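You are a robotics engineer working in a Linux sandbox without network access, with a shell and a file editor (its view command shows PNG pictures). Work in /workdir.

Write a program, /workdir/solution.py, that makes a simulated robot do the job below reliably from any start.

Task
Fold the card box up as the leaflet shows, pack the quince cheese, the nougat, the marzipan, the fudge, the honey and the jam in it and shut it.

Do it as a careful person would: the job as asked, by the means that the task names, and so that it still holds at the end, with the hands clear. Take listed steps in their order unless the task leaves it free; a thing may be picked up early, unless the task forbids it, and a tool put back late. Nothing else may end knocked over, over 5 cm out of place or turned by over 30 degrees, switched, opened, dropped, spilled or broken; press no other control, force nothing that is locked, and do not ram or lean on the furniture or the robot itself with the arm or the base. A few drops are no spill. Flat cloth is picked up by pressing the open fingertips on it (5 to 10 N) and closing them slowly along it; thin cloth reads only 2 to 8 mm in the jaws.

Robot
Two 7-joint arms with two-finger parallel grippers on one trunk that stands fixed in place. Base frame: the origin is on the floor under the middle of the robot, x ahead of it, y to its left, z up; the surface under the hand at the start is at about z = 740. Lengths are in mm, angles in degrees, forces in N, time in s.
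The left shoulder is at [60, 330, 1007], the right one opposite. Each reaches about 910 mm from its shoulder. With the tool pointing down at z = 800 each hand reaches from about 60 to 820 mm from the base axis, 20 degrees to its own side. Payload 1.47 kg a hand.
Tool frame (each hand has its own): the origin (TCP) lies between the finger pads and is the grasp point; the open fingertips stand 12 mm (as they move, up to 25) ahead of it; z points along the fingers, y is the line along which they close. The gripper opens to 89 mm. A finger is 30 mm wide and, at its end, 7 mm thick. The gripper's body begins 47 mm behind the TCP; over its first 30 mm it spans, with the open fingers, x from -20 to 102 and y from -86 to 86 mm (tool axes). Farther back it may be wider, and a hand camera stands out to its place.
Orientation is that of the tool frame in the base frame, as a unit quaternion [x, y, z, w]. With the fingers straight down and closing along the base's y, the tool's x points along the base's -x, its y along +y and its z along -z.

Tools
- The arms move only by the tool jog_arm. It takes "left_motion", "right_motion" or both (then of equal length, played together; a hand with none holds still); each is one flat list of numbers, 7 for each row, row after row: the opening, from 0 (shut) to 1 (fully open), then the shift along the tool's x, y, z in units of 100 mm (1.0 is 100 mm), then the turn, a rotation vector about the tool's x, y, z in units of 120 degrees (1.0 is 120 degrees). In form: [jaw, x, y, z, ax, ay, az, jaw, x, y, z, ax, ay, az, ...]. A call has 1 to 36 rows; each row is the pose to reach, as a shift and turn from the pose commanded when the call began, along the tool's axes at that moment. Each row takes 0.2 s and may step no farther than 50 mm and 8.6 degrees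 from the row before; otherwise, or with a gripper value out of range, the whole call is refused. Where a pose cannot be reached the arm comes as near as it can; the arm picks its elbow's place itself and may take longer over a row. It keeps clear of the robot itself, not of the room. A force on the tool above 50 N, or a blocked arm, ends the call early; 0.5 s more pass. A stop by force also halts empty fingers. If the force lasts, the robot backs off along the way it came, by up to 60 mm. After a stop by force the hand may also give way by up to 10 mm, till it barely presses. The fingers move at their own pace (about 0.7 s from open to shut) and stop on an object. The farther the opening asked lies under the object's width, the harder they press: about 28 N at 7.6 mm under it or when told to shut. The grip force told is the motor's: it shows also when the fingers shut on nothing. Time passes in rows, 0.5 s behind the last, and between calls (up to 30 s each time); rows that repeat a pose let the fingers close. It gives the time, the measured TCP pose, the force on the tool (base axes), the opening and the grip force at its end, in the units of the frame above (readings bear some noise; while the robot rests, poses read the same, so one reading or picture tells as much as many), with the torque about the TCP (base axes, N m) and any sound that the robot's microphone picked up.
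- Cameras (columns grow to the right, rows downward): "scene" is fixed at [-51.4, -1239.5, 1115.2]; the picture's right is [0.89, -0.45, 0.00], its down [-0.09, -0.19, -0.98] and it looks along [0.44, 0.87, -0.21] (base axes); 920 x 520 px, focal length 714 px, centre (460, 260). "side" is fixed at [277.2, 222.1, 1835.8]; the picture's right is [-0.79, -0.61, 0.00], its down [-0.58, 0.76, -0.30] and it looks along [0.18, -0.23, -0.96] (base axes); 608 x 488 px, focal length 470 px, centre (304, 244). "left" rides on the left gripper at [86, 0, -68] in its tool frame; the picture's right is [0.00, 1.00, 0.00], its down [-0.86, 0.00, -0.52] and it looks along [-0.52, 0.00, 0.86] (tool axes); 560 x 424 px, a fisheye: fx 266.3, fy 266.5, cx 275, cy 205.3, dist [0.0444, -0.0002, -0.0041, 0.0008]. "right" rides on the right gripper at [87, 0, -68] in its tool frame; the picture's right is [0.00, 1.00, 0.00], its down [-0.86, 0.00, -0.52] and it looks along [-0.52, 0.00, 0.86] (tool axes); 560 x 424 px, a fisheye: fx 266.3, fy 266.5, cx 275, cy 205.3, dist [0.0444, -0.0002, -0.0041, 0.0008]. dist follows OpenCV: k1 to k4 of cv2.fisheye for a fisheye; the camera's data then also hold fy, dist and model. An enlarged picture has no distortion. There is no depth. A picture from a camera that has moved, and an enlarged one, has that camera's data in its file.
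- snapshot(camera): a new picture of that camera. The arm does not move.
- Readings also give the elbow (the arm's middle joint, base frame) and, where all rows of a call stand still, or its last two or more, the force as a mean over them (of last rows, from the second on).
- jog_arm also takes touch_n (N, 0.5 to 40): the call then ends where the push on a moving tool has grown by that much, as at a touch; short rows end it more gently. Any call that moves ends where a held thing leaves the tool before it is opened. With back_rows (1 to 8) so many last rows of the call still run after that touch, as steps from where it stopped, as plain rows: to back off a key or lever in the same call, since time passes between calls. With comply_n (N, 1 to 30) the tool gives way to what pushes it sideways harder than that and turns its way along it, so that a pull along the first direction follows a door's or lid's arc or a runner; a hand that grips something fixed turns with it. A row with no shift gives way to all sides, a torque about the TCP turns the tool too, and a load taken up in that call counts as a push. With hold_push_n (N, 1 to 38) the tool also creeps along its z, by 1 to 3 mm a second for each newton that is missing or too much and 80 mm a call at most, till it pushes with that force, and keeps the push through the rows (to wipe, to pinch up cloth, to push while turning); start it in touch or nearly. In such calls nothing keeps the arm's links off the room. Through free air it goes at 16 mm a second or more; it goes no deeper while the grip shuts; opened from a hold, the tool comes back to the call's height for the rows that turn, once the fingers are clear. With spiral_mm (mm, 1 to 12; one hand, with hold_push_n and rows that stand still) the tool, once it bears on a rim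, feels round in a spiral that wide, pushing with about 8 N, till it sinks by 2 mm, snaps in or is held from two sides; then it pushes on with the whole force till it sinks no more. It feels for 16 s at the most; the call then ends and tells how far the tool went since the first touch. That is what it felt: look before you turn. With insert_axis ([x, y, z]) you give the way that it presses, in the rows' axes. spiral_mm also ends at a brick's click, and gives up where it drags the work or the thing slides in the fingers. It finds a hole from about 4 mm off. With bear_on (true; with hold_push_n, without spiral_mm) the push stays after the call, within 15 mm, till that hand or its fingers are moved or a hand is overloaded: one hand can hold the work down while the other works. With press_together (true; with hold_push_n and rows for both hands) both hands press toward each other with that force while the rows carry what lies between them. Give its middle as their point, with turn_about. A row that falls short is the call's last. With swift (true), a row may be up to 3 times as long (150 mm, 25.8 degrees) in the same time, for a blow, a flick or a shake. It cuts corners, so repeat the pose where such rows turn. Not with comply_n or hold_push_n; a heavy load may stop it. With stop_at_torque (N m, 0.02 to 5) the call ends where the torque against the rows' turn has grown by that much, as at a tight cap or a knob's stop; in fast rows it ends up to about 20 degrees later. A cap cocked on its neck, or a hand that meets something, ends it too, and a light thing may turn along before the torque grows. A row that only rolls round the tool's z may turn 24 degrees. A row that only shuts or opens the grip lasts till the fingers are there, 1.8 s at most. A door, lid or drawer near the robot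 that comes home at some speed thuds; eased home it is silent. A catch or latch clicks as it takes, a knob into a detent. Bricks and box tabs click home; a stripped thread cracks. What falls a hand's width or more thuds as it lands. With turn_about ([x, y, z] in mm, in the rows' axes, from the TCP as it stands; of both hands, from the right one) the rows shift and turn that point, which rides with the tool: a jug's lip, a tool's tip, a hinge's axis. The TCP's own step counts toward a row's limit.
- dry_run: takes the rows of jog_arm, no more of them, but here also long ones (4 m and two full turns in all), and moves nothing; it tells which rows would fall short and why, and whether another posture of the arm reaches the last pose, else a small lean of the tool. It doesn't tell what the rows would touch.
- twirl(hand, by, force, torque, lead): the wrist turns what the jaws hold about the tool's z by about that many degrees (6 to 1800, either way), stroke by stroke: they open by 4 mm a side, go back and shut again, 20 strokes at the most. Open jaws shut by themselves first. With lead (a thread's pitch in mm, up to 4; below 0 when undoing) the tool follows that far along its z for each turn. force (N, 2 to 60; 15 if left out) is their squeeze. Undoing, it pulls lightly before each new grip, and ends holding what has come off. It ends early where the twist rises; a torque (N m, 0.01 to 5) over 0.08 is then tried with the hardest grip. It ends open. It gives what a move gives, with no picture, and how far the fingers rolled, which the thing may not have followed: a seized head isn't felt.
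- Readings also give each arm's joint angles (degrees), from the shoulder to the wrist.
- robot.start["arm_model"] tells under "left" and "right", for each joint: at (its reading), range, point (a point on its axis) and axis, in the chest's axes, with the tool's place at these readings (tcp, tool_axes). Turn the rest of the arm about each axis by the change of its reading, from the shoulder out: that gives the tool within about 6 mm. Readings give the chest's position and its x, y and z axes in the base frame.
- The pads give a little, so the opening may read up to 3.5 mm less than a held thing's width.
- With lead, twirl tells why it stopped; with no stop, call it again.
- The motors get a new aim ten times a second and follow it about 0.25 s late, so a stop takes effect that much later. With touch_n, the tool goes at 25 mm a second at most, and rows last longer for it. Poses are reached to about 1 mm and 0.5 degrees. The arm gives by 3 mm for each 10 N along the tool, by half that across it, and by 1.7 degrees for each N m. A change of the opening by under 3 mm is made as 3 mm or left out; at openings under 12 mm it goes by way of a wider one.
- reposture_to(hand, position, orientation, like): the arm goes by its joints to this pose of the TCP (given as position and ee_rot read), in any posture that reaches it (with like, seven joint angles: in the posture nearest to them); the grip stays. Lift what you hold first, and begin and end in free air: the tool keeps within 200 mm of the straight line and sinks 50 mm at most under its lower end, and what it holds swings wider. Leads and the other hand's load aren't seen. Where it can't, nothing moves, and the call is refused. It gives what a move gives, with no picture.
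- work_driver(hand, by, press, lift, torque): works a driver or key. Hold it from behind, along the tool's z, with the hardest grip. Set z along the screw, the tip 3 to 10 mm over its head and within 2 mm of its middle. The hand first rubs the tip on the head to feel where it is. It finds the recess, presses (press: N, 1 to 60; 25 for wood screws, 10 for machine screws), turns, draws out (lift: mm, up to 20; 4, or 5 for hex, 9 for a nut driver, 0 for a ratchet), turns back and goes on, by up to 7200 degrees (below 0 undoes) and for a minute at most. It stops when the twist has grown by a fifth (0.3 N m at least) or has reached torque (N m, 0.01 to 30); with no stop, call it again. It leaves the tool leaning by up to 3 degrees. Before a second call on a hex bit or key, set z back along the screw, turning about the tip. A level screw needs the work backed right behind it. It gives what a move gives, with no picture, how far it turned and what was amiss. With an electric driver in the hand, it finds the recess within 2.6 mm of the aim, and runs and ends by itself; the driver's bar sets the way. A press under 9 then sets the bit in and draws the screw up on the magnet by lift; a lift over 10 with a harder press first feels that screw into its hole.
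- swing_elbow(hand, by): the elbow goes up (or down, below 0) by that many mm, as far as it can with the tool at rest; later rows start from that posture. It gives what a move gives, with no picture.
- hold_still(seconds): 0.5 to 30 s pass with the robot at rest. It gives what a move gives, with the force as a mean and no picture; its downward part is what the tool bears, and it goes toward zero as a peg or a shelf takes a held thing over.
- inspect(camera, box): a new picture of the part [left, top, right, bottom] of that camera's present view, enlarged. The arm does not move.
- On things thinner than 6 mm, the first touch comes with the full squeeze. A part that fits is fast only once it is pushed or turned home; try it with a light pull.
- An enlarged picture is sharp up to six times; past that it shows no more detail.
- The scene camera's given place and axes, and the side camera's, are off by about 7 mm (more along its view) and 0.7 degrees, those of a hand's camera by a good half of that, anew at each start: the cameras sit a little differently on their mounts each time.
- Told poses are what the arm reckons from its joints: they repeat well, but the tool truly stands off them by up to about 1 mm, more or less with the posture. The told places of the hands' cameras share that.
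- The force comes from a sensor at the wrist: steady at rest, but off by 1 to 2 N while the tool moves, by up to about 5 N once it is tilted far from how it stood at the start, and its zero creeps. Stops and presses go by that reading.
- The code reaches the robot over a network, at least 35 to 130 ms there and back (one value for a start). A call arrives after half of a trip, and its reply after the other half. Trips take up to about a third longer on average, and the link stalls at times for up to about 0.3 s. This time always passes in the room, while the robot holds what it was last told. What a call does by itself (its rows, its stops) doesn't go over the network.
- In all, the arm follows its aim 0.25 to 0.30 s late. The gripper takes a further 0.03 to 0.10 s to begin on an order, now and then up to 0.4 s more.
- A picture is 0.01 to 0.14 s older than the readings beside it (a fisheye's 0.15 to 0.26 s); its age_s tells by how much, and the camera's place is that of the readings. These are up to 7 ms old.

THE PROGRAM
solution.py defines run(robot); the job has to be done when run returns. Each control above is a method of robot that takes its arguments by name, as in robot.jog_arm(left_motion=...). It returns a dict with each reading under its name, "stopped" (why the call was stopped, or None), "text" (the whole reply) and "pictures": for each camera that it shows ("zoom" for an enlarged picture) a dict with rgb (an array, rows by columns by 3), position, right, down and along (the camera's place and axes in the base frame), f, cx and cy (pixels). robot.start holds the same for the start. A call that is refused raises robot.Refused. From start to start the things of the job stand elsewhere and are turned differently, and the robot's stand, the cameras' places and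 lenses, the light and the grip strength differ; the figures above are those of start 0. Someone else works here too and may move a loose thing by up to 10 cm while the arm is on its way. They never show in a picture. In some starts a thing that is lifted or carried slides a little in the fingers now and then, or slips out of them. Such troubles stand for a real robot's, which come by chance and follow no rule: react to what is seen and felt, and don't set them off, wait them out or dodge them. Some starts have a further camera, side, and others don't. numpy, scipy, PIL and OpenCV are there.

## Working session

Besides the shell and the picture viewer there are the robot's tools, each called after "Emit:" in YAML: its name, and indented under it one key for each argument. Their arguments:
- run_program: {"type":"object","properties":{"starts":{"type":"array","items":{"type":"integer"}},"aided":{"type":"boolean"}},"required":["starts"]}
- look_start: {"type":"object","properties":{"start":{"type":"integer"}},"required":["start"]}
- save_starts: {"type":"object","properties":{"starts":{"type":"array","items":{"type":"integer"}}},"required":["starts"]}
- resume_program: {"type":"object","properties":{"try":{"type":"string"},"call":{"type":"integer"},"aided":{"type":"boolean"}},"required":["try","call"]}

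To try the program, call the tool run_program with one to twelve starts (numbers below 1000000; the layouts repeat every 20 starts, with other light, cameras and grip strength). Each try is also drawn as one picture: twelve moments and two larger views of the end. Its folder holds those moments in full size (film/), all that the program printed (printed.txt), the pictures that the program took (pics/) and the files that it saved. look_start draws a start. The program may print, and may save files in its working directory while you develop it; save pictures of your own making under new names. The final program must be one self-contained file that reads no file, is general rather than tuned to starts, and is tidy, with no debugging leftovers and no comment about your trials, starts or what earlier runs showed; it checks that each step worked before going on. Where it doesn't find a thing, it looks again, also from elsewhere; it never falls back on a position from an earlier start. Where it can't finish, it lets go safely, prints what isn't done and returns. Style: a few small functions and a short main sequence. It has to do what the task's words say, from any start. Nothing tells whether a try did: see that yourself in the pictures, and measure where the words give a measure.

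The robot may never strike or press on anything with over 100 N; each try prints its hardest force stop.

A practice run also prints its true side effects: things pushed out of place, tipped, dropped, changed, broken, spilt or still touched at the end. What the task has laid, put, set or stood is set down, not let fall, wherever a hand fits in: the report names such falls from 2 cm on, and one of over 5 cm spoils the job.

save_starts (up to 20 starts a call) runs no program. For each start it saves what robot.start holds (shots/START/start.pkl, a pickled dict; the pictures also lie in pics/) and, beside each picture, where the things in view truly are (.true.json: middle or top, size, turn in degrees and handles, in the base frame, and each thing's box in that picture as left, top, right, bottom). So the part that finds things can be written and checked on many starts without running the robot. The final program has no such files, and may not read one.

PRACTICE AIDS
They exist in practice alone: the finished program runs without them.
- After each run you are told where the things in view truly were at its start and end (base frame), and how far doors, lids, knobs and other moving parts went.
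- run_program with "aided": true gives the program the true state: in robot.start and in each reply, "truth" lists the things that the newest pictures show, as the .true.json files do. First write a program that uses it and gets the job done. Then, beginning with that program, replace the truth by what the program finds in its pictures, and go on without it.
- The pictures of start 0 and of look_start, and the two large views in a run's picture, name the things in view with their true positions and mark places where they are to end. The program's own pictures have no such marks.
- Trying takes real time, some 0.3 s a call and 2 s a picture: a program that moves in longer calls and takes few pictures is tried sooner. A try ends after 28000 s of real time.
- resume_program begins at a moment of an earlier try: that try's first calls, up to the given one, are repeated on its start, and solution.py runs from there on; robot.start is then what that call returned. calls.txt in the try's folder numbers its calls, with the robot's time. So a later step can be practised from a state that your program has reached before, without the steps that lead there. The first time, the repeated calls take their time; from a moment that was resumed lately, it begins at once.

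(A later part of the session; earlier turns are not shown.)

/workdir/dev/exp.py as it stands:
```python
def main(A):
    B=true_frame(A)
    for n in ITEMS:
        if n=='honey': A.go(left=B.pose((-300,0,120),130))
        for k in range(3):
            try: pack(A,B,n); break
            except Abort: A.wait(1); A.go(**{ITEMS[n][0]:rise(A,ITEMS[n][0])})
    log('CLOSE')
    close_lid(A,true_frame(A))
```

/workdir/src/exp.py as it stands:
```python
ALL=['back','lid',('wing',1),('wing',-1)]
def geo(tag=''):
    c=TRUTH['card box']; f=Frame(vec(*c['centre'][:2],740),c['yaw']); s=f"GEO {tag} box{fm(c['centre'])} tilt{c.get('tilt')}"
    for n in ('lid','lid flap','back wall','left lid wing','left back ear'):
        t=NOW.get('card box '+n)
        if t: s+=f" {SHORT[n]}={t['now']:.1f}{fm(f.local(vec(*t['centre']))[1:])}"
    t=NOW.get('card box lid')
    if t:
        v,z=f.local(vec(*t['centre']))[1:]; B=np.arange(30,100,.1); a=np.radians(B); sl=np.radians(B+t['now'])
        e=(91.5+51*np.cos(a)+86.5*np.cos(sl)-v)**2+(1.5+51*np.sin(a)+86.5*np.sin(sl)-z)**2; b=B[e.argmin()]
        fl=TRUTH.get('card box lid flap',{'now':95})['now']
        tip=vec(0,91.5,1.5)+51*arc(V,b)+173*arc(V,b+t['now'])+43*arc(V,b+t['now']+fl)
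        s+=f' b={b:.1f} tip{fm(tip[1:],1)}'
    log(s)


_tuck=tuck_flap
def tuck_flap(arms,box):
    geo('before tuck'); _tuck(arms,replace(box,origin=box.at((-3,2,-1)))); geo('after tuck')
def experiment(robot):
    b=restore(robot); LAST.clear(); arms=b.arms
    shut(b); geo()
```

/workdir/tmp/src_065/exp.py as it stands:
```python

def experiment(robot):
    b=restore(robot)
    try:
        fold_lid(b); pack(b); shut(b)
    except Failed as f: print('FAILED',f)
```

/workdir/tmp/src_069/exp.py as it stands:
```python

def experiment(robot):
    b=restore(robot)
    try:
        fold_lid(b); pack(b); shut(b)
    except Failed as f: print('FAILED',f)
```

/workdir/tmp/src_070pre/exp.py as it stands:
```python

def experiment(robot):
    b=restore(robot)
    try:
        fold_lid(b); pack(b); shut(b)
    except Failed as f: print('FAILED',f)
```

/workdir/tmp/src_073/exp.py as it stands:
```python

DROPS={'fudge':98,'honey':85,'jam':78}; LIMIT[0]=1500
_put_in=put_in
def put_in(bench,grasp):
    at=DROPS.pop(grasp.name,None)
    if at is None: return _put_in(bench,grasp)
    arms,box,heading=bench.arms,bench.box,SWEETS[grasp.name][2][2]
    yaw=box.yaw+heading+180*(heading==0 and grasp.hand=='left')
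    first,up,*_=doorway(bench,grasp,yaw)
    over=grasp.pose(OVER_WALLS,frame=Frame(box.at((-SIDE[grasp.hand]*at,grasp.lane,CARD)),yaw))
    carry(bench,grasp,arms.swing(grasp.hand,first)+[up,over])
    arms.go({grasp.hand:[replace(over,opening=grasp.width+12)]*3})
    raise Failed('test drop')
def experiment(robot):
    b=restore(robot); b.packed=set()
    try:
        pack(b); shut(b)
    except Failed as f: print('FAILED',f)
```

Emit:
resume_program:
  try: "089_start132"
  call: 565
  aided: true

```text
start 132: the program ran to its end; ended at 1266 s after 64 calls; force stops 0; side effects: none; picture: runs/096_start132/film.png
truly, at the start (base frame, mm): card box middle [454.0, -89.0, 741.0], turned 3.0 degrees; quince cheese middle [453.0, 378.0, 750.0], turned 92.0 degrees; card box inside top [454.0, -88.0, 743.0], turned 3.0 degrees; nougat middle [586.0, 395.0, 749.0], turned -114.0 degrees; marzipan middle [321.0, 329.0, 749.0], turned 149.0 degrees; fudge middle [345.0, -466.0, 750.0], turned 64.0 degrees; honey middle [506.0, -345.0, 751.0], turned 87.0 degrees; jam middle [404.0, -340.0, 751.0], turned 59.0 degrees; card box wall top middle [460.0, -235.0, 741.0], turned to -0.0 degrees (shut 90.0, open 0.0); card box inner wall middle [462.0, -264.0, 741.0], turned to -0.0 degrees (shut 90.0, open 0.0); card box front wall middle [459.0, -206.0, 741.0], turned to -0.0 degrees (shut 90.0, open 0.0); card box right front ear middle [591.0, -201.0, 741.0], turned to -0.0 degrees (shut 90.0, open 0.0); card box left front ear middle [327.0, -213.0, 741.0], turned to -0.0 degrees (shut 90.0, open 0.0); card box right side middle [586.0, -83.0, 741.0], turned to 0.0 degrees (shut 90.0, open 0.0); card box left lid wing middle [321.0,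 138.0, 741.0], turned to 0.0 degrees (shut 90.0, open 0.0); card box lid middle [443.0, 140.0, 741.0], turned to 0.0 degrees (shut 90.0, open 0.0)
truly, at the end (base frame, mm): card box middle [362.0, 24.0, 741.0], turned -90.0 degrees; quince cheese middle [409.0, -26.0, 753.0], turned 1.0 degrees; card box inside top [364.0, 24.0, 743.0], turned -90.0 degrees; nougat middle [402.0, 32.0, 752.0], turned 90.0 degrees; marzipan middle [403.0, 82.0, 752.0], turned 90.0 degrees; fudge middle [322.0, 85.0, 753.0], turned -180.0 degrees; honey middle [322.0, 21.0, 754.0], turned 163.0 degrees; jam middle [324.0, -36.0, 754.0], turned 30.0 degrees; card box left lid wing middle [363.0, 127.0, 772.0], turned to 87.9 degrees (shut 90.0, open 0.0); card box left side middle [362.0, 131.0, 767.0], turned to 89.6 degrees (shut 90.0, open 0.0); card box right lid wing middle [363.0, -79.0, 772.0], turned to 87.9 degrees (shut 90.0, open 0.0); card box right side middle [362.0, -83.0, 767.0], turned to 89.7 degrees (shut 90.0, open 0.0); card box left back ear middle [448.0, 102.0, 767.0], turned to 95.2 degrees (shut 90.0, open 0.0); card box lid middle [366.0, 24.0, 792.0], turned to 90.0 degrees (shut 90.0, open 0.0); card box right back ear middle [446.0, -54.0, 767.0], turned to 97.9 degrees (shut 90.0, open 0.0); card box wall top middle [273.0, 24.0, 792.0], turned to 92.1 degrees (shut 90.0, open 0.0)
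truly, parts that move: card box wall top turns from 90 (shut) to 0 (open) degrees: -0 at the start, -0 to 92.1 on the way, 92.1 at the end; card box inner wall turns from 90 (shut) to 0 (open) degrees: -0 at the start, -0 to 91.1 on the way, 87.1 at the end; card box front wall turns from 90 (shut) to 0 (open) degrees: -0 at the start, -0 to 89.5 on the way, 89.4 at the end; card box right front ear turns from 90 (shut) to 0 (open) degrees: -0 at the start, -0 to -0 on the way, -0 at the end; card box left front ear turns from 90 (shut) to 0 (open) degrees: -0 at the start, -0 to -0 on the way, -0 at the end; card box right side turns from 90 (shut) to 0 (open) degrees: 0 at the start, 0 to 89.8 on the way, 89.7 at the end; card box left lid wing turns from 90 (shut) to 0 (open) degrees: 0 at the start, 0 to 101.4 on the way, 87.9 at the end; card box lid turns from 90 (shut) to 0 (open) degrees: 0 at the start, 0 to 90 on the way, 90 at the end
```

```bash
cd /workdir; r=$(ls -d runs/096*); tail -n +9 $r/log.txt | grep -Ev " rest:" | cut -c1-170; grep -c "j[1-7]=" $r/log.txt; sed -i 's/box.at((3,-6,1))/box.at((-3,2,-1))/; /for x in (295,445)/,$d' src/exp.py; dev/mk exp
```

```text
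#12 t1133 shut_lid:1329 | (362,24)y-90 lid=75 | L:w73 R:F(2,-1,4)w73 stopped in row 5 (left hand): the force on the tool changed by as much
#13 t1134 shut_lid:1330 | (362,24)y-90  | L:w76 R:e(-2,-0,-1)F(0,-1,2)w76 
LOOK #23 0.96 box(363.8,24.1,740.0)y-89.8 err(0.1,-1.8) Rw=90/88 Lw=90/88 bw=91 lid=76/75
#24 t1155 press_lid:1361 T | (362,24)y-90  | L:w0 R:w0 
#25 t1162 press_lid:1362 | (362,24)y-90  | L:w0 R:F(1,-1,1)w0 stopped in row 36 (right hand): the force on the tool changed by as mu
LOOK #31 0.96 box(363.5,24.4,740.0)y-89.8 err(0.4,-1.5) bw=91 lid=76/76
GEO before tuck box(362,24,741) tilt0 lid=75.7(7,73) flap=94.9(-80,73) Lw=87.7(-1,55) Lbe=95.2(86,27) b=90.6 tip(-83.7,51.0)
#32 t1174 tuck_flap:1341 T | (362,24)y-90 bw=90 | L:w0 R:w0 
#33 t1179 tuck_flap:1342 T | (362,24)y-90  | L:w0 R:w0 
#34 t1180 tuck_flap:1343 | (362,24)y-90  | L:w0 R:w0 
#35 t1185 tuck_flap:1344 | (362,24)y-90 lid=82 | L:e(-1,1,-2)F(-1,0,3)w0 R:w0 
GEO after tuck box(362,24,741) tilt0 lid=81.9(5,64) flap=95.6(-81,54) bw=90.4(91,27) Lw=87.8(-1,45) b=90.6 tip(-82.0,32.1)
LOOK #43 0.95 box(363.7,24.5,740.0)y-89.9 err(0.5,-1.7) Rw=90/88 Lw=90/88 bw=91 lid=82/82
#44 t1204 press_lid:1361 T | (362,24)y-90  | L:w0 R:w0 
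#46 t1214 press_lid:1362 | (362,24)y-90 lid=90 | L:w0 R:F(-0,-1,3)w0 
GEO  box(362,24,741) tilt0 lid=90.0(4,52) Lw=87.9(1,32) Lbe=95.2(86,27) b=90.5 tip(-77.8,8.2)
#49 t1223 tuck_flap:1341 T | (362,24)y-90  | L:w0 R:w0 
#50 t1227 tuck_flap:1342 T | (362,24)y-90  | L:w0 R:w0 
#51 t1228 tuck_flap:1343 | (362,24)y-90  | L:w0 R:w0 
#52 t1233 tuck_flap:1344 | (362,24)y-90  | L:e(-0,0,-3)w0 R:w0 
#57 t1245 tuck_flap:1341 T | (362,24)y-90  | L:w0 R:w0 
#58 t1250 tuck_flap:1342 T | (362,24)y-90  | L:w0 R:w0 
#59 t1251 tuck_flap:1343 | (362,24)y-90  | L:w0 R:w0 
#60 t1256 tuck_flap:1344 | (362,24)y-90  | L:e(-1,1,-4)w0 R:w0 
0
```

Emit:
resume_program:
  try: "089_start132"
  call: 565
  aided: true

```text
start 132: the program ran to its end; ended at 1221 s after 48 calls; force stops 0; side effects: none; picture: runs/097_start132/film.png
truly, at the start (base frame, mm): card box middle [454.0, -89.0, 741.0], turned 3.0 degrees; quince cheese middle [453.0, 378.0, 750.0], turned 92.0 degrees; card box inside top [454.0, -88.0, 743.0], turned 3.0 degrees; nougat middle [586.0, 395.0, 749.0], turned -114.0 degrees; marzipan middle [321.0, 329.0, 749.0], turned 149.0 degrees; fudge middle [345.0, -466.0, 750.0], turned 64.0 degrees; honey middle [506.0, -345.0, 751.0], turned 87.0 degrees; jam middle [404.0, -340.0, 751.0], turned 59.0 degrees; card box wall top middle [460.0, -235.0, 741.0], turned to -0.0 degrees (shut 90.0, open 0.0); card box inner wall middle [462.0, -264.0, 741.0], turned to -0.0 degrees (shut 90.0, open 0.0); card box front wall middle [459.0, -206.0, 741.0], turned to -0.0 degrees (shut 90.0, open 0.0); card box right front ear middle [591.0, -201.0, 741.0], turned to -0.0 degrees (shut 90.0, open 0.0); card box left front ear middle [327.0, -213.0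, 741.0], turned to -0.0 degrees (shut 90.0, open 0.0); card box right side middle [586.0, -83.0, 741.0], turned to 0.0 degrees (shut 90.0, open 0.0); card box left lid wing middle [321.0, 138.0, 741.0], turned to 0.0 degrees (shut 90.0, open 0.0); card box lid middle [443.0, 140.0, 741.0], turned to 0.0 degrees (shut 90.0, open 0.0)
truly, at the end (base frame, mm): card box middle [360.0, 24.0, 741.0], turned -90.0 degrees; quince cheese middle [408.0, -26.0, 753.0], turned 1.0 degrees; card box inside top [362.0, 24.0, 743.0], turned -90.0 degrees; nougat middle [401.0, 32.0, 752.0], turned 90.0 degrees; marzipan middle [402.0, 82.0, 752.0], turned 90.0 degrees; fudge middle [322.0, 86.0, 753.0], turned -180.0 degrees; honey middle [321.0, 22.0, 754.0], turned 163.0 degrees; jam middle [323.0, -36.0, 754.0], turned 30.0 degrees; card box left lid wing middle [362.0, 127.0, 771.0], turned to 87.9 degrees (shut 90.0, open 0.0); card box left side middle [361.0, 131.0, 767.0], turned to 89.5 degrees (shut 90.0, open 0.0); card box right lid wing middle [362.0, -78.0, 771.0], turned to 87.9 degrees (shut 90.0, open 0.0); card box right side middle [360.0, -82.0, 767.0], turned to 89.7 degrees (shut 90.0, open 0.0); card box left back ear middle [446.0, 102.0, 767.0], turned to 95.2 degrees (shut 90.0, open 0.0); card box lid middle [365.0, 24.0, 791.0], turned to 90.6 degrees (shut 90.0, open 0.0); card box right back ear middle [444.0, -54.0, 767.0], turned to 97.9 degrees (shut 90.0, open 0.0); card box wall top middle [272.0, 24.0, 792.0], turned to 93.3 degrees (shut 90.0, open 0.0)
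truly, parts that move: card box wall top turns from 90 (shut) to 0 (open) degrees: -0 at the start, -0 to 93.3 on the way, 93.3 at the end; card box inner wall turns from 90 (shut) to 0 (open) degrees: -0 at the start, -0 to 91.1 on the way, 85.9 at the end; card box front wall turns from 90 (shut) to 0 (open) degrees: -0 at the start, -0 to 89.5 on the way, 89.5 at the end; card box right front ear turns from 90 (shut) to 0 (open) degrees: -0 at the start, -0 to -0 on the way, -0 at the end; card box left front ear turns from 90 (shut) to 0 (open) degrees: -0 at the start, -0 to -0 on the way, -0 at the end; card box right side turns from 90 (shut) to 0 (open) degrees: 0 at the start, 0 to 89.8 on the way, 89.7 at the end; card box left lid wing turns from 90 (shut) to 0 (open) degrees: 0 at the start, 0 to 106.5 on the way, 87.9 at the end; card box lid turns from 90 (shut) to 0 (open) degrees: 0 at the start, 0 to 90.6 on the way, 90.6 at the end
```

```bash
cd /workdir; r=$(ls -d runs/097*); tail -n +9 $r/log.txt | grep -Ev " rest:| T \|" | cut -c1-170
```

```text
#12 t1133 shut_lid:1329 | (360,24)y-90 lid=76 | L:F(1,0,3)w72 R:F(0,-2,4)w74 stopped in row 5 (right hand): the force on the tool changed by as muc
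#13 t1134 shut_lid:1330 | (360,24)y-90  | L:e(-1,-0,-2)w75 R:F(1,-1,2)w74 
LOOK #23 0.97 box(361.8,24.6,740.0)y-89.9 err(0.6,-1.8) Rw=90/88 Lw=90/88 bw=91 lid=76/76
#25 t1164 press_lid:1362 | (360,24)y-90  | L:w0 R:F(1,0,1)w0 stopped in row 36 (right hand): the force on the tool changed by as mu
LOOK #31 0.97 box(361.8,24.7,740.0)y-89.8 err(0.7,-1.8) bw=91 lid=77/76
GEO before tuck box(360,24,741) tilt0 lid=75.6(7,73) flap=95.0(-80,73) Lw=87.7(-1,55) Lbe=95.2(86,27) b=90.6 tip(-83.6,51.3)
#34 t1181 tuck_flap:1343 | (360,24)y-90  | L:w0 R:w0 
#35 t1186 tuck_flap:1344 | (360,24)y-90 lid=83 | L:e(-1,0,-3)F(0,-1,3)w0 R:w0 
GEO after tuck box(360,24,741) tilt0 lid=82.7(6,63) flap=95.1(-81,53) bw=90.2(92,27) Lw=87.8(0,44) b=90.1 tip(-81.8,31.2)
LOOK #43 0.97 box(362.4,24.6,740.0)y-89.9 err(0.6,-2.4) Rw=90/88 Lw=90/88 bw=91 lid=82/83
#46 t1215 press_lid:1362 | (360,24)y-90 lid=91 | L:w0 R:F(-0,-0,3)w0 
GEO  box(360,24,741) tilt0 lid=90.6(5,51) Lw=87.9(2,31) Lbe=95.2(86,27) b=90.3 tip(-77.3,7.0)
```

```bash
cd /workdir; dev/mk final; mkdir -p tmp/src_098; cp src/[a-e]_*.py tmp/src_098/; md5sum solution.py; awk 'length>120' solution.py | wc -l; grep -nE "truth|pickle|open\(|imwrite" solution.py; diff tmp/final_088.py solution.py
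```

```text
90de0581f2823157240cdbc7fea1e864  solution.py
0
1315,1317c1315,1317
<     def go(speed, *stages, **options):
<         poses = [cradle(box, *stage, **options) for stage in stages]
<         arms.go({hand: [pose[hand] for pose in poses] for hand in SIDE}, speed)
---
>     def go(speed, *stages, wider=0, touch=None):
>         poses = [cradle(box, *stage, wider=wider) for stage in stages]
>         arms.go({hand: [pose[hand] for pose in poses] for hand in SIDE}, speed, touch)
1329c1329
<     go(40, (90, 80, 128), (90, 90, 126), wider=25)
---
>     go(40, (90, 80, 128), (90, 90, 126), wider=25, touch=10)
1332a1333,1351
> def tuck_flap(arms, box):
>     """Nudges the flap's edge in off the front wall, while the other hand bears on the lid and takes it down."""
>     def on_lid(z, force=0):
>         return box.pose((0, 0, z), 270, (0, 14), push=-Z * force)
> 
>     def at_flap(v, z=62):
>         return box.pose((0, v, z), 90, (0, -20))
> 
>     arms.travel('left', on_lid(170))
>     arms.travel('right', at_flap(-115, 170))
>     arms.go({'left': on_lid(95), 'right': at_flap(-115)})
>     arms.go({'left': [on_lid(76), on_lid(76, 4), on_lid(76, 4), on_lid(70, 6)],
>              'right': [at_flap(v) for v in (-110, -102, -82, -85, -106)]}, 20)
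> 
> 
> def lid_slope(box):
>     return box.folds['back'] + box.folds['lid']
> 
> 
1334c1353
<     return box.folds['back'] + box.folds['lid'] > 140 and min(box.folds['wing', s] for s in (1, -1)) > 65
---
>     return lid_slope(box) > 140 and min(box.folds['wing', s] for s in (1, -1)) > 65
1337c1356
< def press_lid(arms, box):
---
> def press_lid(arms, box, force):
1343c1362
<     arms.go({'right': tip(53)}, touch=15)
---
>     arms.go({'right': tip(53)}, 12, touch=force)
1348c1367
<     for _ in range(3):
---
>     for force in (7, 10, 15, 15):
1350,1351c1369,1371
<         bench.attempt(shut_lid, looks_shut, dict.fromkeys(['back', 'lid', ('wing', 1), ('wing', -1)], 90))
<         if press_lid(bench.arms, bench.box):
---
>         action = tuck_flap if lid_slope(bench.box) > 158 else shut_lid
>         bench.attempt(action, looks_shut, dict.fromkeys(['back', 'lid', ('wing', 1), ('wing', -1)], 90))
>         if press_lid(bench.arms, bench.box, force):
```

Emit:
run_program:
  starts: [140,141,142,143,144,145,146,147,148,149,150,151]

```text
start 140: the program ran to its end; ended at 1172 s after 611 calls; force stops 0; side effects: none; picture: runs/098_start140/film.png
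truly, at the start (base frame, mm): card box middle [566.0, -108.0, 741.0], turned 28.0 degrees; quince cheese middle [508.0, 303.0, 750.0], turned 110.0 degrees; card box inside top [565.0, -107.0, 743.0], turned 28.0 degrees; nougat middle [649.0, 401.0, 749.0], turned -86.0 degrees; marzipan middle [670.0, 274.0, 749.0], turned -132.0 degrees; fudge middle [447.0, -475.0, 750.0], turned 77.0 degrees; honey middle [633.0, -383.0, 751.0], turned 114.0 degrees; jam middle [489.0, -375.0, 751.0], turned 64.0 degrees; card box lid middle [458.0, 94.0, 741.0], turned to -0.0 degrees (shut 90.0, open 0.0); card box right lid wing middle [564.0, 155.0, 741.0], turned to 0.0 degrees (shut 90.0, open 0.0); card box lid flap middle [407.0, 189.0, 741.0], turned to 0.0 degrees (shut 90.0, open 0.0); card box back wall middle [511.0, -5.0, 741.0], turned to -0.0 degrees (shut 90.0, open 0.0); card box left side middle [449.0, -170.0, 741.0], turned to 0.0 degrees (shut 90.0, open 0.0); card box left lid wing middle [349.0, 40.0, 741.0], turned to 0.0 degrees (shut 90.0, open 0.0); card box right back ear middle [627.0, 57.0, 741.0], turned to 0.0 degrees (shut 90.0, open 0.0); card box left front ear middle [505.0, -274.0, 741.0], turned to -0.0 degrees (shut 90.0, open 0.0)
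truly, at the end (base frame, mm): card box middle [438.0, 23.0, 741.0], turned -92.0 degrees; quince cheese middle [477.0, -28.0, 753.0], turned -2.0 degrees; nougat middle [475.0, 29.0, 752.0], turned 88.0 degrees; marzipan middle [479.0, 79.0, 752.0], turned 88.0 degrees; honey middle [398.0, 23.0, 754.0], turned -173.0 degrees; jam middle [396.0, -36.0, 754.0], turned 47.0 degrees; card box left lid wing middle [442.0, 126.0, 772.0], turned to 87.8 degrees (shut 90.0, open 0.0); card box left side middle [441.0, 130.0, 767.0], turned to 89.2 degrees (shut 90.0, open 0.0); card box right lid wing middle [435.0, -80.0, 772.0], turned to 87.9 degrees (shut 90.0, open 0.0); card box right side middle [434.0, -84.0, 767.0], turned to 89.6 degrees (shut 90.0, open 0.0); card box left front ear middle [352.0, 103.0, 767.0], turned to 89.6 degrees (shut 90.0, open 0.0); card box left back ear middle [525.0, 99.0, 767.0], turned to 96.9 degrees (shut 90.0, open 0.0); card box lid middle [442.0, 23.0, 792.0], turned to 89.4 degrees (shut 90.0, open 0.0); card box right back ear middle [520.0, -58.0, 767.0], turned to 95.4 degrees (shut 90.0, open 0.0); card box wall top middle [349.0, 26.0, 793.0], turned to 88.2 degrees (shut 90.0, open 0.0); card box right front ear middle [347.0, -51.0, 767.0], turned to 89.6 degrees (shut 90.0, open 0.0)
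truly, parts that move: card box lid turns from 90 (shut) to 0 (open) degrees: -0 at the start, -0.9 to 89.4 on the way, 89.4 at the end; card box right lid wing turns from 90 (shut) to 0 (open) degrees: 0 at the start, 0 to 113.4 on the way, 87.9 at the end; card box lid flap turns from 90 (shut) to 0 (open) degrees: 0 at the start, 0 to 166.3 on the way, 97.5 at the end; card box back wall turns from 90 (shut) to 0 (open) degrees: -0 at the start, -0.2 to 80.2 on the way, 80.2 at the end; card box left side turns from 90 (shut) to 0 (open) degrees: 0 at the start, 0 to 144.3 on the way, 89.2 at the end; card box left lid wing turns from 90 (shut) to 0 (open) degrees: 0 at the start, 0 to 110.2 on the way, 87.8 at the end; card box right back ear turns from 90 (shut) to 0 (open) degrees: 0 at the start, -26.5 to 160.6 on the way, 95.4 at the end; card box left front ear turns from 90 (shut) to 0 (open) degrees: -0 at the start, -22.3 to 146.7 on the way, 89.6 at the end
Interrupted: stopped in row 6 (left hand): the held thing left the tool; the commanded pose is now the measured one
Interrupted: the fudge was not gripped squarely
Interrupted: stopped in row 2 (right hand): the held thing left the tool; the commanded pose is now the measured one
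The box is folded, packed and shut.

start 141: the program ran to its end; ended at 1071 s after 548 calls; force stops 1, the hardest at 50 N; side effects: none; picture: runs/098_start141/film.png
truly, at the start (base frame, mm): card box middle [432.0, -59.0, 741.0], turned -3.0 degrees; quince cheese middle [472.0, 401.0, 750.0], turned 131.0 degrees; card box inside top [432.0, -58.0, 743.0], turned -3.0 degrees; nougat middle [265.0, 110.0, 749.0], turned -8.0 degrees; marzipan middle [678.0, 191.0, 749.0], turned -89.0 degrees; fudge middle [345.0, -472.0, 750.0], turned 120.0 degrees; honey middle [339.0, -341.0, 751.0], turned -175.0 degrees; jam middle [498.0, -430.0, 751.0], turned -40.0 degrees; card box back wall middle [439.0, 58.0, 741.0], turned to -0.0 degrees (shut 90.0, open 0.0); card box lid middle [446.0, 169.0, 741.0], turned to 0.0 degrees (shut 90.0, open 0.0); card box right back ear middle [571.0, 49.0, 741.0], turned to 0.0 degrees (shut 90.0, open 0.0); card box right lid wing middle [568.0, 165.0, 741.0], turned to 0.0 degrees (shut 90.0, open 0.0); card box left back ear middle [307.0, 65.0, 741.0], turned to 0.0 degrees (shut 90.0, open 0.0); card box left lid wing middle [324.0, 180.0, 741.0], turned to 0.0 degrees (shut 90.0, open 0.0); card box lid flap middle [452.0, 277.0, 741.0], turned to 0.0 degrees (shut 90.0, open 0.0); card box right front ear middle [557.0, -185.0, 741.0], turned to -0.0 degrees (shut 90.0, open 0.0)
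truly, at the end (base frame, mm): card box middle [386.0, 20.0, 741.0], turned -91.0 degrees; quince cheese middle [429.0, -29.0, 753.0], turned -2.0 degrees; card box inside top [388.0, 20.0, 743.0], turned -91.0 degrees; nougat middle [425.0, 28.0, 752.0], turned -92.0 degrees; marzipan middle [428.0, 79.0, 752.0], turned 88.0 degrees; fudge middle [351.0, 84.0, 753.0], turned 178.0 degrees; honey middle [348.0, 18.0, 754.0], turned -102.0 degrees; jam middle [347.0, -37.0, 754.0], turned -42.0 degrees; card box left lid wing middle [390.0, 123.0, 772.0], turned to 87.8 degrees (shut 90.0, open 0.0); card box left side middle [389.0, 127.0, 767.0], turned to 89.2 degrees (shut 90.0, open 0.0); card box right lid wing middle [385.0, -83.0, 772.0], turned to 87.8 degrees (shut 90.0, open 0.0); card box right side middle [384.0, -87.0, 767.0], turned to 89.2 degrees (shut 90.0, open 0.0); card box left front ear middle [300.0, 100.0, 767.0], turned to 89.6 degrees (shut 90.0, open 0.0); card box left back ear middle [473.0, 96.0, 767.0], turned to 96.8 degrees (shut 90.0, open 0.0); card box lid middle [391.0, 20.0, 792.0], turned to 89.4 degrees (shut 90.0, open 0.0); card box right back ear middle [470.0, -60.0, 767.0], turned to 96.3 degrees (shut 90.0, open 0.0)
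truly, parts that move: card box back wall turns from 90 (shut) to 0 (open) degrees: -0 at the start, -0.1 to 38 on the way, 38 at the end; card box lid turns from 90 (shut) to 0 (open) degrees: 0 at the start, -1 to 89.4 on the way, 89.4 at the end; card box right back ear turns from 90 (shut) to 0 (open) degrees: 0 at the start, -27.9 to 162.2 on the way, 96.3 at the end; card box right lid wing turns from 90 (shut) to 0 (open) degrees: 0 at the start, 0 to 122.3 on the way, 87.8 at the end; card box left back ear turns from 90 (shut) to 0 (open) degrees: 0 at the start, -23.7 to 163.3 on the way, 96.8 at the end; card box left lid wing turns from 90 (shut) to 0 (open) degrees: 0 at the start, 0 to 110.3 on the way, 87.8 at the end; card box lid flap turns from 90 (shut) to 0 (open) degrees: 0 at the start, 0 to 164.3 on the way, 97.3 at the end; card box right front ear turns from 90 (shut) to 0 (open) degrees: -0 at the start, -27.9 to 146.4 on the way, 89.6 at the end
Interrupted: stopped in row 3 (left hand): the force on the tool passed its limit at 50 N (the readings are from after the stop); the commanded pose is now the measured one
The box is folded, packed and shut.

start 142: the program ran to its end; ended at 1240 s after 634 calls; force stops 0; side effects: none; picture: runs/098_start142/film.png
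truly, at the start (base frame, mm): card box middle [510.0, -69.0, 741.0], turned 15.0 degrees; quince cheese middle [429.0, 369.0, 750.0], turned -123.0 degrees; card box inside top [509.0, -68.0, 743.0], turned 15.0 degrees; nougat middle [565.0, 368.0, 749.0], turned 92.0 degrees; marzipan middle [627.0, 270.0, 749.0], turned -1.0 degrees; fudge middle [400.0, -345.0, 750.0], turned -82.0 degrees; honey middle [742.0, -269.0, 751.0], turned -52.0 degrees; jam middle [534.0, -356.0, 751.0], turned -4.0 degrees; card box lid middle [451.0, 152.0, 741.0], turned to 0.0 degrees (shut 90.0, open 0.0); card box back wall middle [480.0, 44.0, 741.0], turned to -0.0 degrees (shut 90.0, open 0.0); card box left lid wing middle [332.0, 124.0, 741.0], turned to 0.0 degrees (shut 90.0, open 0.0); card box lid flap middle [424.0, 256.0, 741.0], turned to 0.0 degrees (shut 90.0, open 0.0); card box right lid wing middle [568.0, 187.0, 741.0], turned to 0.0 degrees (shut 90.0, open 0.0); card box left back ear middle [352.0, 10.0, 741.0], turned to 0.0 degrees (shut 90.0, open 0.0); card box left front ear middle [412.0, -217.0, 741.0], turned to -0.0 degrees (shut 90.0, open 0.0); card box left side middle [382.0, -103.0, 741.0], turned to 0.0 degrees (shut 90.0, open 0.0)
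truly, at the end (base frame, mm): card box middle [426.0, 19.0, 741.0], turned -92.0 degrees; quince cheese middle [469.0, -32.0, 753.0], turned 178.0 degrees; card box inside top [428.0, 19.0, 743.0], turned -92.0 degrees; nougat middle [467.0, 24.0, 752.0], turned -92.0 degrees; marzipan middle [467.0, 75.0, 752.0], turned -92.0 degrees; fudge middle [388.0, 82.0, 753.0], turned -1.0 degrees; honey middle [386.0, 17.0, 754.0], turned 31.0 degrees; card box left lid wing middle [430.0, 122.0, 772.0], turned to 87.8 degrees (shut 90.0, open 0.0); card box left side middle [429.0, 126.0, 767.0], turned to 89.2 degrees (shut 90.0, open 0.0); card box right lid wing middle [424.0, -84.0, 772.0], turned to 87.9 degrees (shut 90.0, open 0.0); card box right side middle [423.0, -88.0, 767.0], turned to 89.3 degrees (shut 90.0, open 0.0); card box left front ear middle [339.0, 99.0, 767.0], turned to 89.6 degrees (shut 90.0, open 0.0); card box left back ear middle [512.0, 95.0, 767.0], turned to 97.3 degrees (shut 90.0, open 0.0); card box lid middle [430.0, 19.0, 792.0], turned to 89.5 degrees (shut 90.0, open 0.0); card box right back ear middle [509.0, -62.0, 767.0], turned to 95.7 degrees (shut 90.0, open 0.0); card box right front ear middle [335.0, -56.0, 767.0], turned to 89.6 degrees (shut 90.0, open 0.0)
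truly, parts that move: card box lid turns from 90 (shut) to 0 (open) degrees: 0 at the start, -0.9 to 89.5 on the way, 89.5 at the end; card box back wall turns from 90 (shut) to 0 (open) degrees: -0 at the start, -0.4 to 38.1 on the way, 38.1 at the end; card box left lid wing turns from 90 (shut) to 0 (open) degrees: 0 at the start, 0 to 109.4 on the way, 87.8 at the end; card box lid flap turns from 90 (shut) to 0 (open) degrees: 0 at the start, 0 to 165.2 on the way, 97.3 at the end; card box right lid wing turns from 90 (shut) to 0 (open) degrees: 0 at the start, 0 to 121.1 on the way, 87.9 at the end; card box left back ear turns from 90 (shut) to 0 (open) degrees: 0 at the start, -22.8 to 164.3 on the way, 97.3 at the end; card box left front ear turns from 90 (shut) to 0 (open) degrees: -0 at the start, -22.8 to 147.4 on the way, 89.6 at the end; card box left side turns from 90 (shut) to 0 (open) degrees: 0 at the start, 0 to 144.6 on the way, 89.2 at the end
Interrupted: stopped in row 9 (left hand): the held thing left the tool; the commanded pose is now the measured one
Interrupted: stopped in row 13 (right hand): the held thing left the tool; the commanded pose is now the measured one
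The box is folded, packed and shut.

start 143: the program ran to its end; ended at 1158 s after 580 calls; force stops 0; side effects: none; picture: runs/098_start143/film.png
truly, at the start (base frame, mm): card box middle [413.0, 46.0, 741.0], turned 16.0 degrees; quince cheese middle [435.0, 457.0, 750.0], turned 11.0 degrees; card box inside top [413.0, 47.0, 743.0], turned 16.0 degrees; nougat middle [324.0, 459.0, 749.0], turned -148.0 degrees; marzipan middle [567.0, 424.0, 749.0], turned 69.0 degrees; fudge middle [319.0, -278.0, 750.0], turned -174.0 degrees; honey middle [462.0, -315.0, 751.0], turned 126.0 degrees; jam middle [548.0, -261.0, 751.0], turned -87.0 degrees; card box wall top middle [454.0, -95.0, 741.0], turned to -0.0 degrees (shut 90.0, open 0.0); card box inner wall middle [462.0, -122.0, 741.0], turned to -0.0 degrees (shut 90.0, open 0.0); card box front wall middle [446.0, -67.0, 741.0], turned to -0.0 degrees (shut 90.0, open 0.0); card box left front ear middle [320.0, -104.0, 741.0], turned to -0.0 degrees (shut 90.0, open 0.0); card box right front ear middle [573.0, -30.0, 741.0], turned to -0.0 degrees (shut 90.0, open 0.0); card box lid middle [349.0, 266.0, 741.0], turned to 0.0 degrees (shut 90.0, open 0.0); card box left side middle [286.0, 9.0, 741.0], turned to 0.0 degrees (shut 90.0, open 0.0); card box back wall middle [380.0, 158.0, 741.0], turned to -0.0 degrees (shut 90.0, open 0.0)
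truly, at the end (base frame, mm): card box middle [313.0, 21.0, 741.0], turned -91.0 degrees; quince cheese middle [357.0, -31.0, 753.0], turned 179.0 degrees; card box inside top [314.0, 21.0, 743.0], turned -91.0 degrees; nougat middle [352.0, 26.0, 752.0], turned 88.0 degrees; fudge middle [275.0, 84.0, 753.0], turned -1.0 degrees; honey middle [274.0, 18.0, 754.0], turned -160.0 degrees; jam middle [273.0, -38.0, 754.0], turned -148.0 degrees; card box left lid wing middle [316.0, 124.0, 773.0], turned to 87.8 degrees (shut 90.0, open 0.0); card box left side middle [315.0, 128.0, 767.0], turned to 89.2 degrees (shut 90.0, open 0.0); card box right lid wing middle [311.0, -82.0, 773.0], turned to 87.9 degrees (shut 90.0, open 0.0); card box right side middle [310.0, -86.0, 767.0], turned to 89.8 degrees (shut 90.0, open 0.0); card box left front ear middle [226.0, 101.0, 767.0], turned to 89.6 degrees (shut 90.0, open 0.0); card box left back ear middle [399.0, 97.0, 767.0], turned to 96.8 degrees (shut 90.0, open 0.0); card box lid middle [317.0, 21.0, 793.0], turned to 89.2 degrees (shut 90.0, open 0.0); card box right back ear middle [395.0, -60.0, 767.0], turned to 97.9 degrees (shut 90.0, open 0.0); card box right front ear middle [222.0, -54.0, 767.0], turned to 89.6 degrees (shut 90.0, open 0.0)
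truly, parts that move: card box wall top turns from 90 (shut) to 0 (open) degrees: -0 at the start, -0 to 115.8 on the way, 88.2 at the end; card box inner wall turns from 90 (shut) to 0 (open) degrees: -0 at the start, -0 to 108.3 on the way, 91 at the end; card box front wall turns from 90 (shut) to 0 (open) degrees: -0 at the start, -0 to 90.3 on the way, 89.4 at the end; card box left front ear turns from 90 (shut) to 0 (open) degrees: -0 at the start, -25.2 to 146.3 on the way, 89.6 at the end; card box right front ear turns from 90 (shut) to 0 (open) degrees: -0 at the start, -27.8 to 146.2 on the way, 89.6 at the end; card box lid turns from 90 (shut) to 0 (open) degrees: 0 at the start, -1 to 89.2 on the way, 89.2 at the end; card box left side turns from 90 (shut) to 0 (open) degrees: 0 at the start, 0 to 145.4 on the way, 89.2 at the end; card box back wall turns from 90 (shut) to 0 (open) degrees: -0 at the start, -0.1 to 38.2 on the way, 38.2 at the end
Interrupted: stopped in row 1 (left hand): the held thing left the tool; the commanded pose is now the measured one
Interrupted: stopped in row 2 (right hand): the held thing left the tool; the commanded pose is now the measured one
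The box is folded, packed and shut.

start 144: the program ran to its end; ended at 1143 s after 568 calls; force stops 0; side effects: none; picture: runs/098_start144/film.png
truly, at the start (base frame, mm): card box middle [466.0, -213.0, 741.0], turned 21.0 degrees; quince cheese middle [538.0, 416.0, 750.0], turned 67.0 degrees; card box inside top [465.0, -211.0, 743.0], turned 21.0 degrees; nougat middle [376.0, 282.0, 749.0], turned -29.0 degrees; marzipan middle [634.0, 63.0, 749.0], turned -160.0 degrees; fudge middle [372.0, -470.0, 750.0], turned 27.0 degrees; honey middle [481.0, -515.0, 751.0], turned 162.0 degrees; jam middle [586.0, -492.0, 751.0], turned -115.0 degrees; card box inner wall middle [528.0, -376.0, 741.0], turned to -0.0 degrees (shut 90.0, open 0.0); card box wall top middle [518.0, -349.0, 741.0], turned to -0.0 degrees (shut 90.0, open 0.0); card box front wall middle [508.0, -323.0, 741.0], turned to -0.0 degrees (shut 90.0, open 0.0); card box lid middle [383.0, 1.0, 741.0], turned to -0.0 degrees (shut 90.0, open 0.0); card box left front ear middle [385.0, -370.0, 741.0], turned to -0.0 degrees (shut 90.0, open 0.0); card box lid flap middle [345.0, 101.0, 741.0], turned to 0.0 degrees (shut 90.0, open 0.0); card box right lid wing middle [496.0, 48.0, 741.0], turned to 0.0 degrees (shut 90.0, open 0.0); card box left lid wing middle [268.0, -40.0, 741.0], turned to 0.0 degrees (shut 90.0, open 0.0)
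truly, at the end (base frame, mm): card box middle [397.0, 23.0, 741.0], turned -91.0 degrees; quince cheese middle [443.0, -26.0, 753.0], turned -1.0 degrees; nougat middle [438.0, 32.0, 752.0], turned -90.0 degrees; marzipan middle [437.0, 82.0, 752.0], turned 90.0 degrees; fudge middle [359.0, 86.0, 753.0], turned 180.0 degrees; honey middle [359.0, 22.0, 754.0], turned -99.0 degrees; jam middle [358.0, -37.0, 754.0], turned -115.0 degrees; card box left lid wing middle [399.0, 126.0, 773.0], turned to 87.8 degrees (shut 90.0, open 0.0); card box left side middle [398.0, 130.0, 767.0], turned to 89.2 degrees (shut 90.0, open 0.0); card box right lid wing middle [396.0, -79.0, 773.0], turned to 87.9 degrees (shut 90.0, open 0.0); card box right side middle [395.0, -84.0, 767.0], turned to 89.4 degrees (shut 90.0, open 0.0); card box left back ear middle [482.0, 101.0, 767.0], turned to 96.7 degrees (shut 90.0, open 0.0); card box left front ear middle [309.0, 102.0, 767.0], turned to 89.6 degrees (shut 90.0, open 0.0); card box lid middle [401.0, 23.0, 792.0], turned to 89.4 degrees (shut 90.0, open 0.0); card box right back ear middle [481.0, -56.0, 767.0], turned to 95.3 degrees (shut 90.0, open 0.0); card box right front ear middle [307.0, -53.0, 767.0], turned to 89.6 degrees (shut 90.0, open 0.0)
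truly, parts that move: card box inner wall turns from 90 (shut) to 0 (open) degrees: -0 at the start, -0 to 107.6 on the way, 89.5 at the end; card box wall top turns from 90 (shut) to 0 (open) degrees: -0 at the start, -0 to 114.4 on the way, 89.7 at the end; card box front wall turns from 90 (shut) to 0 (open) degrees: -0 at the start, -0 to 90.4 on the way, 89.4 at the end; card box lid turns from 90 (shut) to 0 (open) degrees: -0 at the start, -1.1 to 89.4 on the way, 89.4 at the end; card box left front ear turns from 90 (shut) to 0 (open) degrees: -0 at the start, -22.4 to 147.2 on the way, 89.6 at the end; card box lid flap turns from 90 (shut) to 0 (open) degrees: 0 at the start, 0 to 161.7 on the way, 95.7 at the end; card box right lid wing turns from 90 (shut) to 0 (open) degrees: 0 at the start, 0 to 120.7 on the way, 87.9 at the end; card box left lid wing turns from 90 (shut) to 0 (open) degrees: 0 at the start, 0 to 114.9 on the way, 87.8 at the end
Interrupted: stopped in row 5 (right hand): the held thing left the tool; the commanded pose is now the measured one
The box is folded, packed and shut.

start 145: the program ran to its end; ended at 1158 s after 579 calls; force stops 1, the hardest at 50 N; side effects: none; picture: runs/098_start145/film.png
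truly, at the start (base frame, mm): card box middle [450.0, 12.0, 741.0], turned 14.0 degrees; quince cheese middle [478.0, 502.0, 750.0], turned -139.0 degrees; card box inside top [450.0, 14.0, 743.0], turned 14.0 degrees; nougat middle [647.0, 376.0, 749.0], turned -75.0 degrees; marzipan middle [287.0, 434.0, 749.0], turned 157.0 degrees; fudge middle [286.0, -250.0, 750.0], turned 86.0 degrees; honey middle [523.0, -245.0, 751.0], turned 121.0 degrees; jam middle [352.0, -273.0, 751.0], turned -8.0 degrees; card box right lid wing middle [513.0, 267.0, 741.0], turned to 0.0 degrees (shut 90.0, open 0.0); card box lid middle [396.0, 235.0, 741.0], turned to 0.0 degrees (shut 90.0, open 0.0); card box right back ear middle [551.0, 157.0, 741.0], turned to 0.0 degrees (shut 90.0, open 0.0); card box back wall middle [422.0, 126.0, 741.0], turned to -0.0 degrees (shut 90.0, open 0.0); card box lid flap middle [370.0, 339.0, 741.0], turned to 0.0 degrees (shut 90.0, open 0.0); card box wall top middle [485.0, -130.0, 741.0], turned to -0.0 degrees (shut 90.0, open 0.0); card box inner wall middle [492.0, -158.0, 741.0], turned to -0.0 degrees (shut 90.0, open 0.0); card box front wall middle [478.0, -102.0, 741.0], turned to -0.0 degrees (shut 90.0, open 0.0)
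truly, at the end (base frame, mm): card box middle [390.0, 19.0, 741.0], turned -91.0 degrees; quince cheese middle [433.0, -33.0, 753.0], turned -1.0 degrees; card box inside top [392.0, 19.0, 743.0], turned -91.0 degrees; marzipan middle [429.0, 75.0, 752.0], turned 89.0 degrees; fudge middle [351.0, 81.0, 753.0], turned 179.0 degrees; honey middle [350.0, 17.0, 754.0], turned 150.0 degrees; jam middle [350.0, -41.0, 754.0], turned -83.0 degrees; card box left lid wing middle [393.0, 122.0, 772.0], turned to 87.8 degrees (shut 90.0, open 0.0); card box left side middle [392.0, 126.0, 767.0], turned to 89.2 degrees (shut 90.0, open 0.0); card box right lid wing middle [390.0, -84.0, 772.0], turned to 87.9 degrees (shut 90.0, open 0.0); card box right side middle [389.0, -88.0, 767.0], turned to 89.4 degrees (shut 90.0, open 0.0); card box left front ear middle [303.0, 98.0, 767.0], turned to 89.6 degrees (shut 90.0, open 0.0); card box left back ear middle [476.0, 96.0, 767.0], turned to 97.6 degrees (shut 90.0, open 0.0); card box lid middle [395.0, 19.0, 792.0], turned to 89.6 degrees (shut 90.0, open 0.0); card box right back ear middle [474.0, -61.0, 767.0], turned to 96.1 degrees (shut 90.0, open 0.0); card box right front ear middle [301.0, -57.0, 767.0], turned to 89.6 degrees (shut 90.0, open 0.0)
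truly, parts that move: card box right lid wing turns from 90 (shut) to 0 (open) degrees: 0 at the start, 0 to 118.7 on the way, 87.9 at the end; card box lid turns from 90 (shut) to 0 (open) degrees: 0 at the start, -1 to 89.6 on the way, 89.6 at the end; card box right back ear turns from 90 (shut) to 0 (open) degrees: 0 at the start, -27.9 to 162.2 on the way, 96.1 at the end; card box back wall turns from 90 (shut) to 0 (open) degrees: -0 at the start, -0.2 to 79.7 on the way, 79.7 at the end; card box lid flap turns from 90 (shut) to 0 (open) degrees: 0 at the start, 0 to 165.5 on the way, 97.6 at the end; card box wall top turns from 90 (shut) to 0 (open) degrees: -0 at the start, -0 to 114.8 on the way, 86.5 at the end; card box inner wall turns from 90 (shut) to 0 (open) degrees: -0 at the start, -0 to 107.8 on the way, 92.7 at the end; card box front wall turns from 90 (shut) to 0 (open) degrees: -0 at the start, -0 to 90.2 on the way, 89.4 at the end
Interrupted: stopped in row 2 (left hand): the force on the tool passed its limit at 50 N (the readings are from after the stop); the commanded pose is now the measured one
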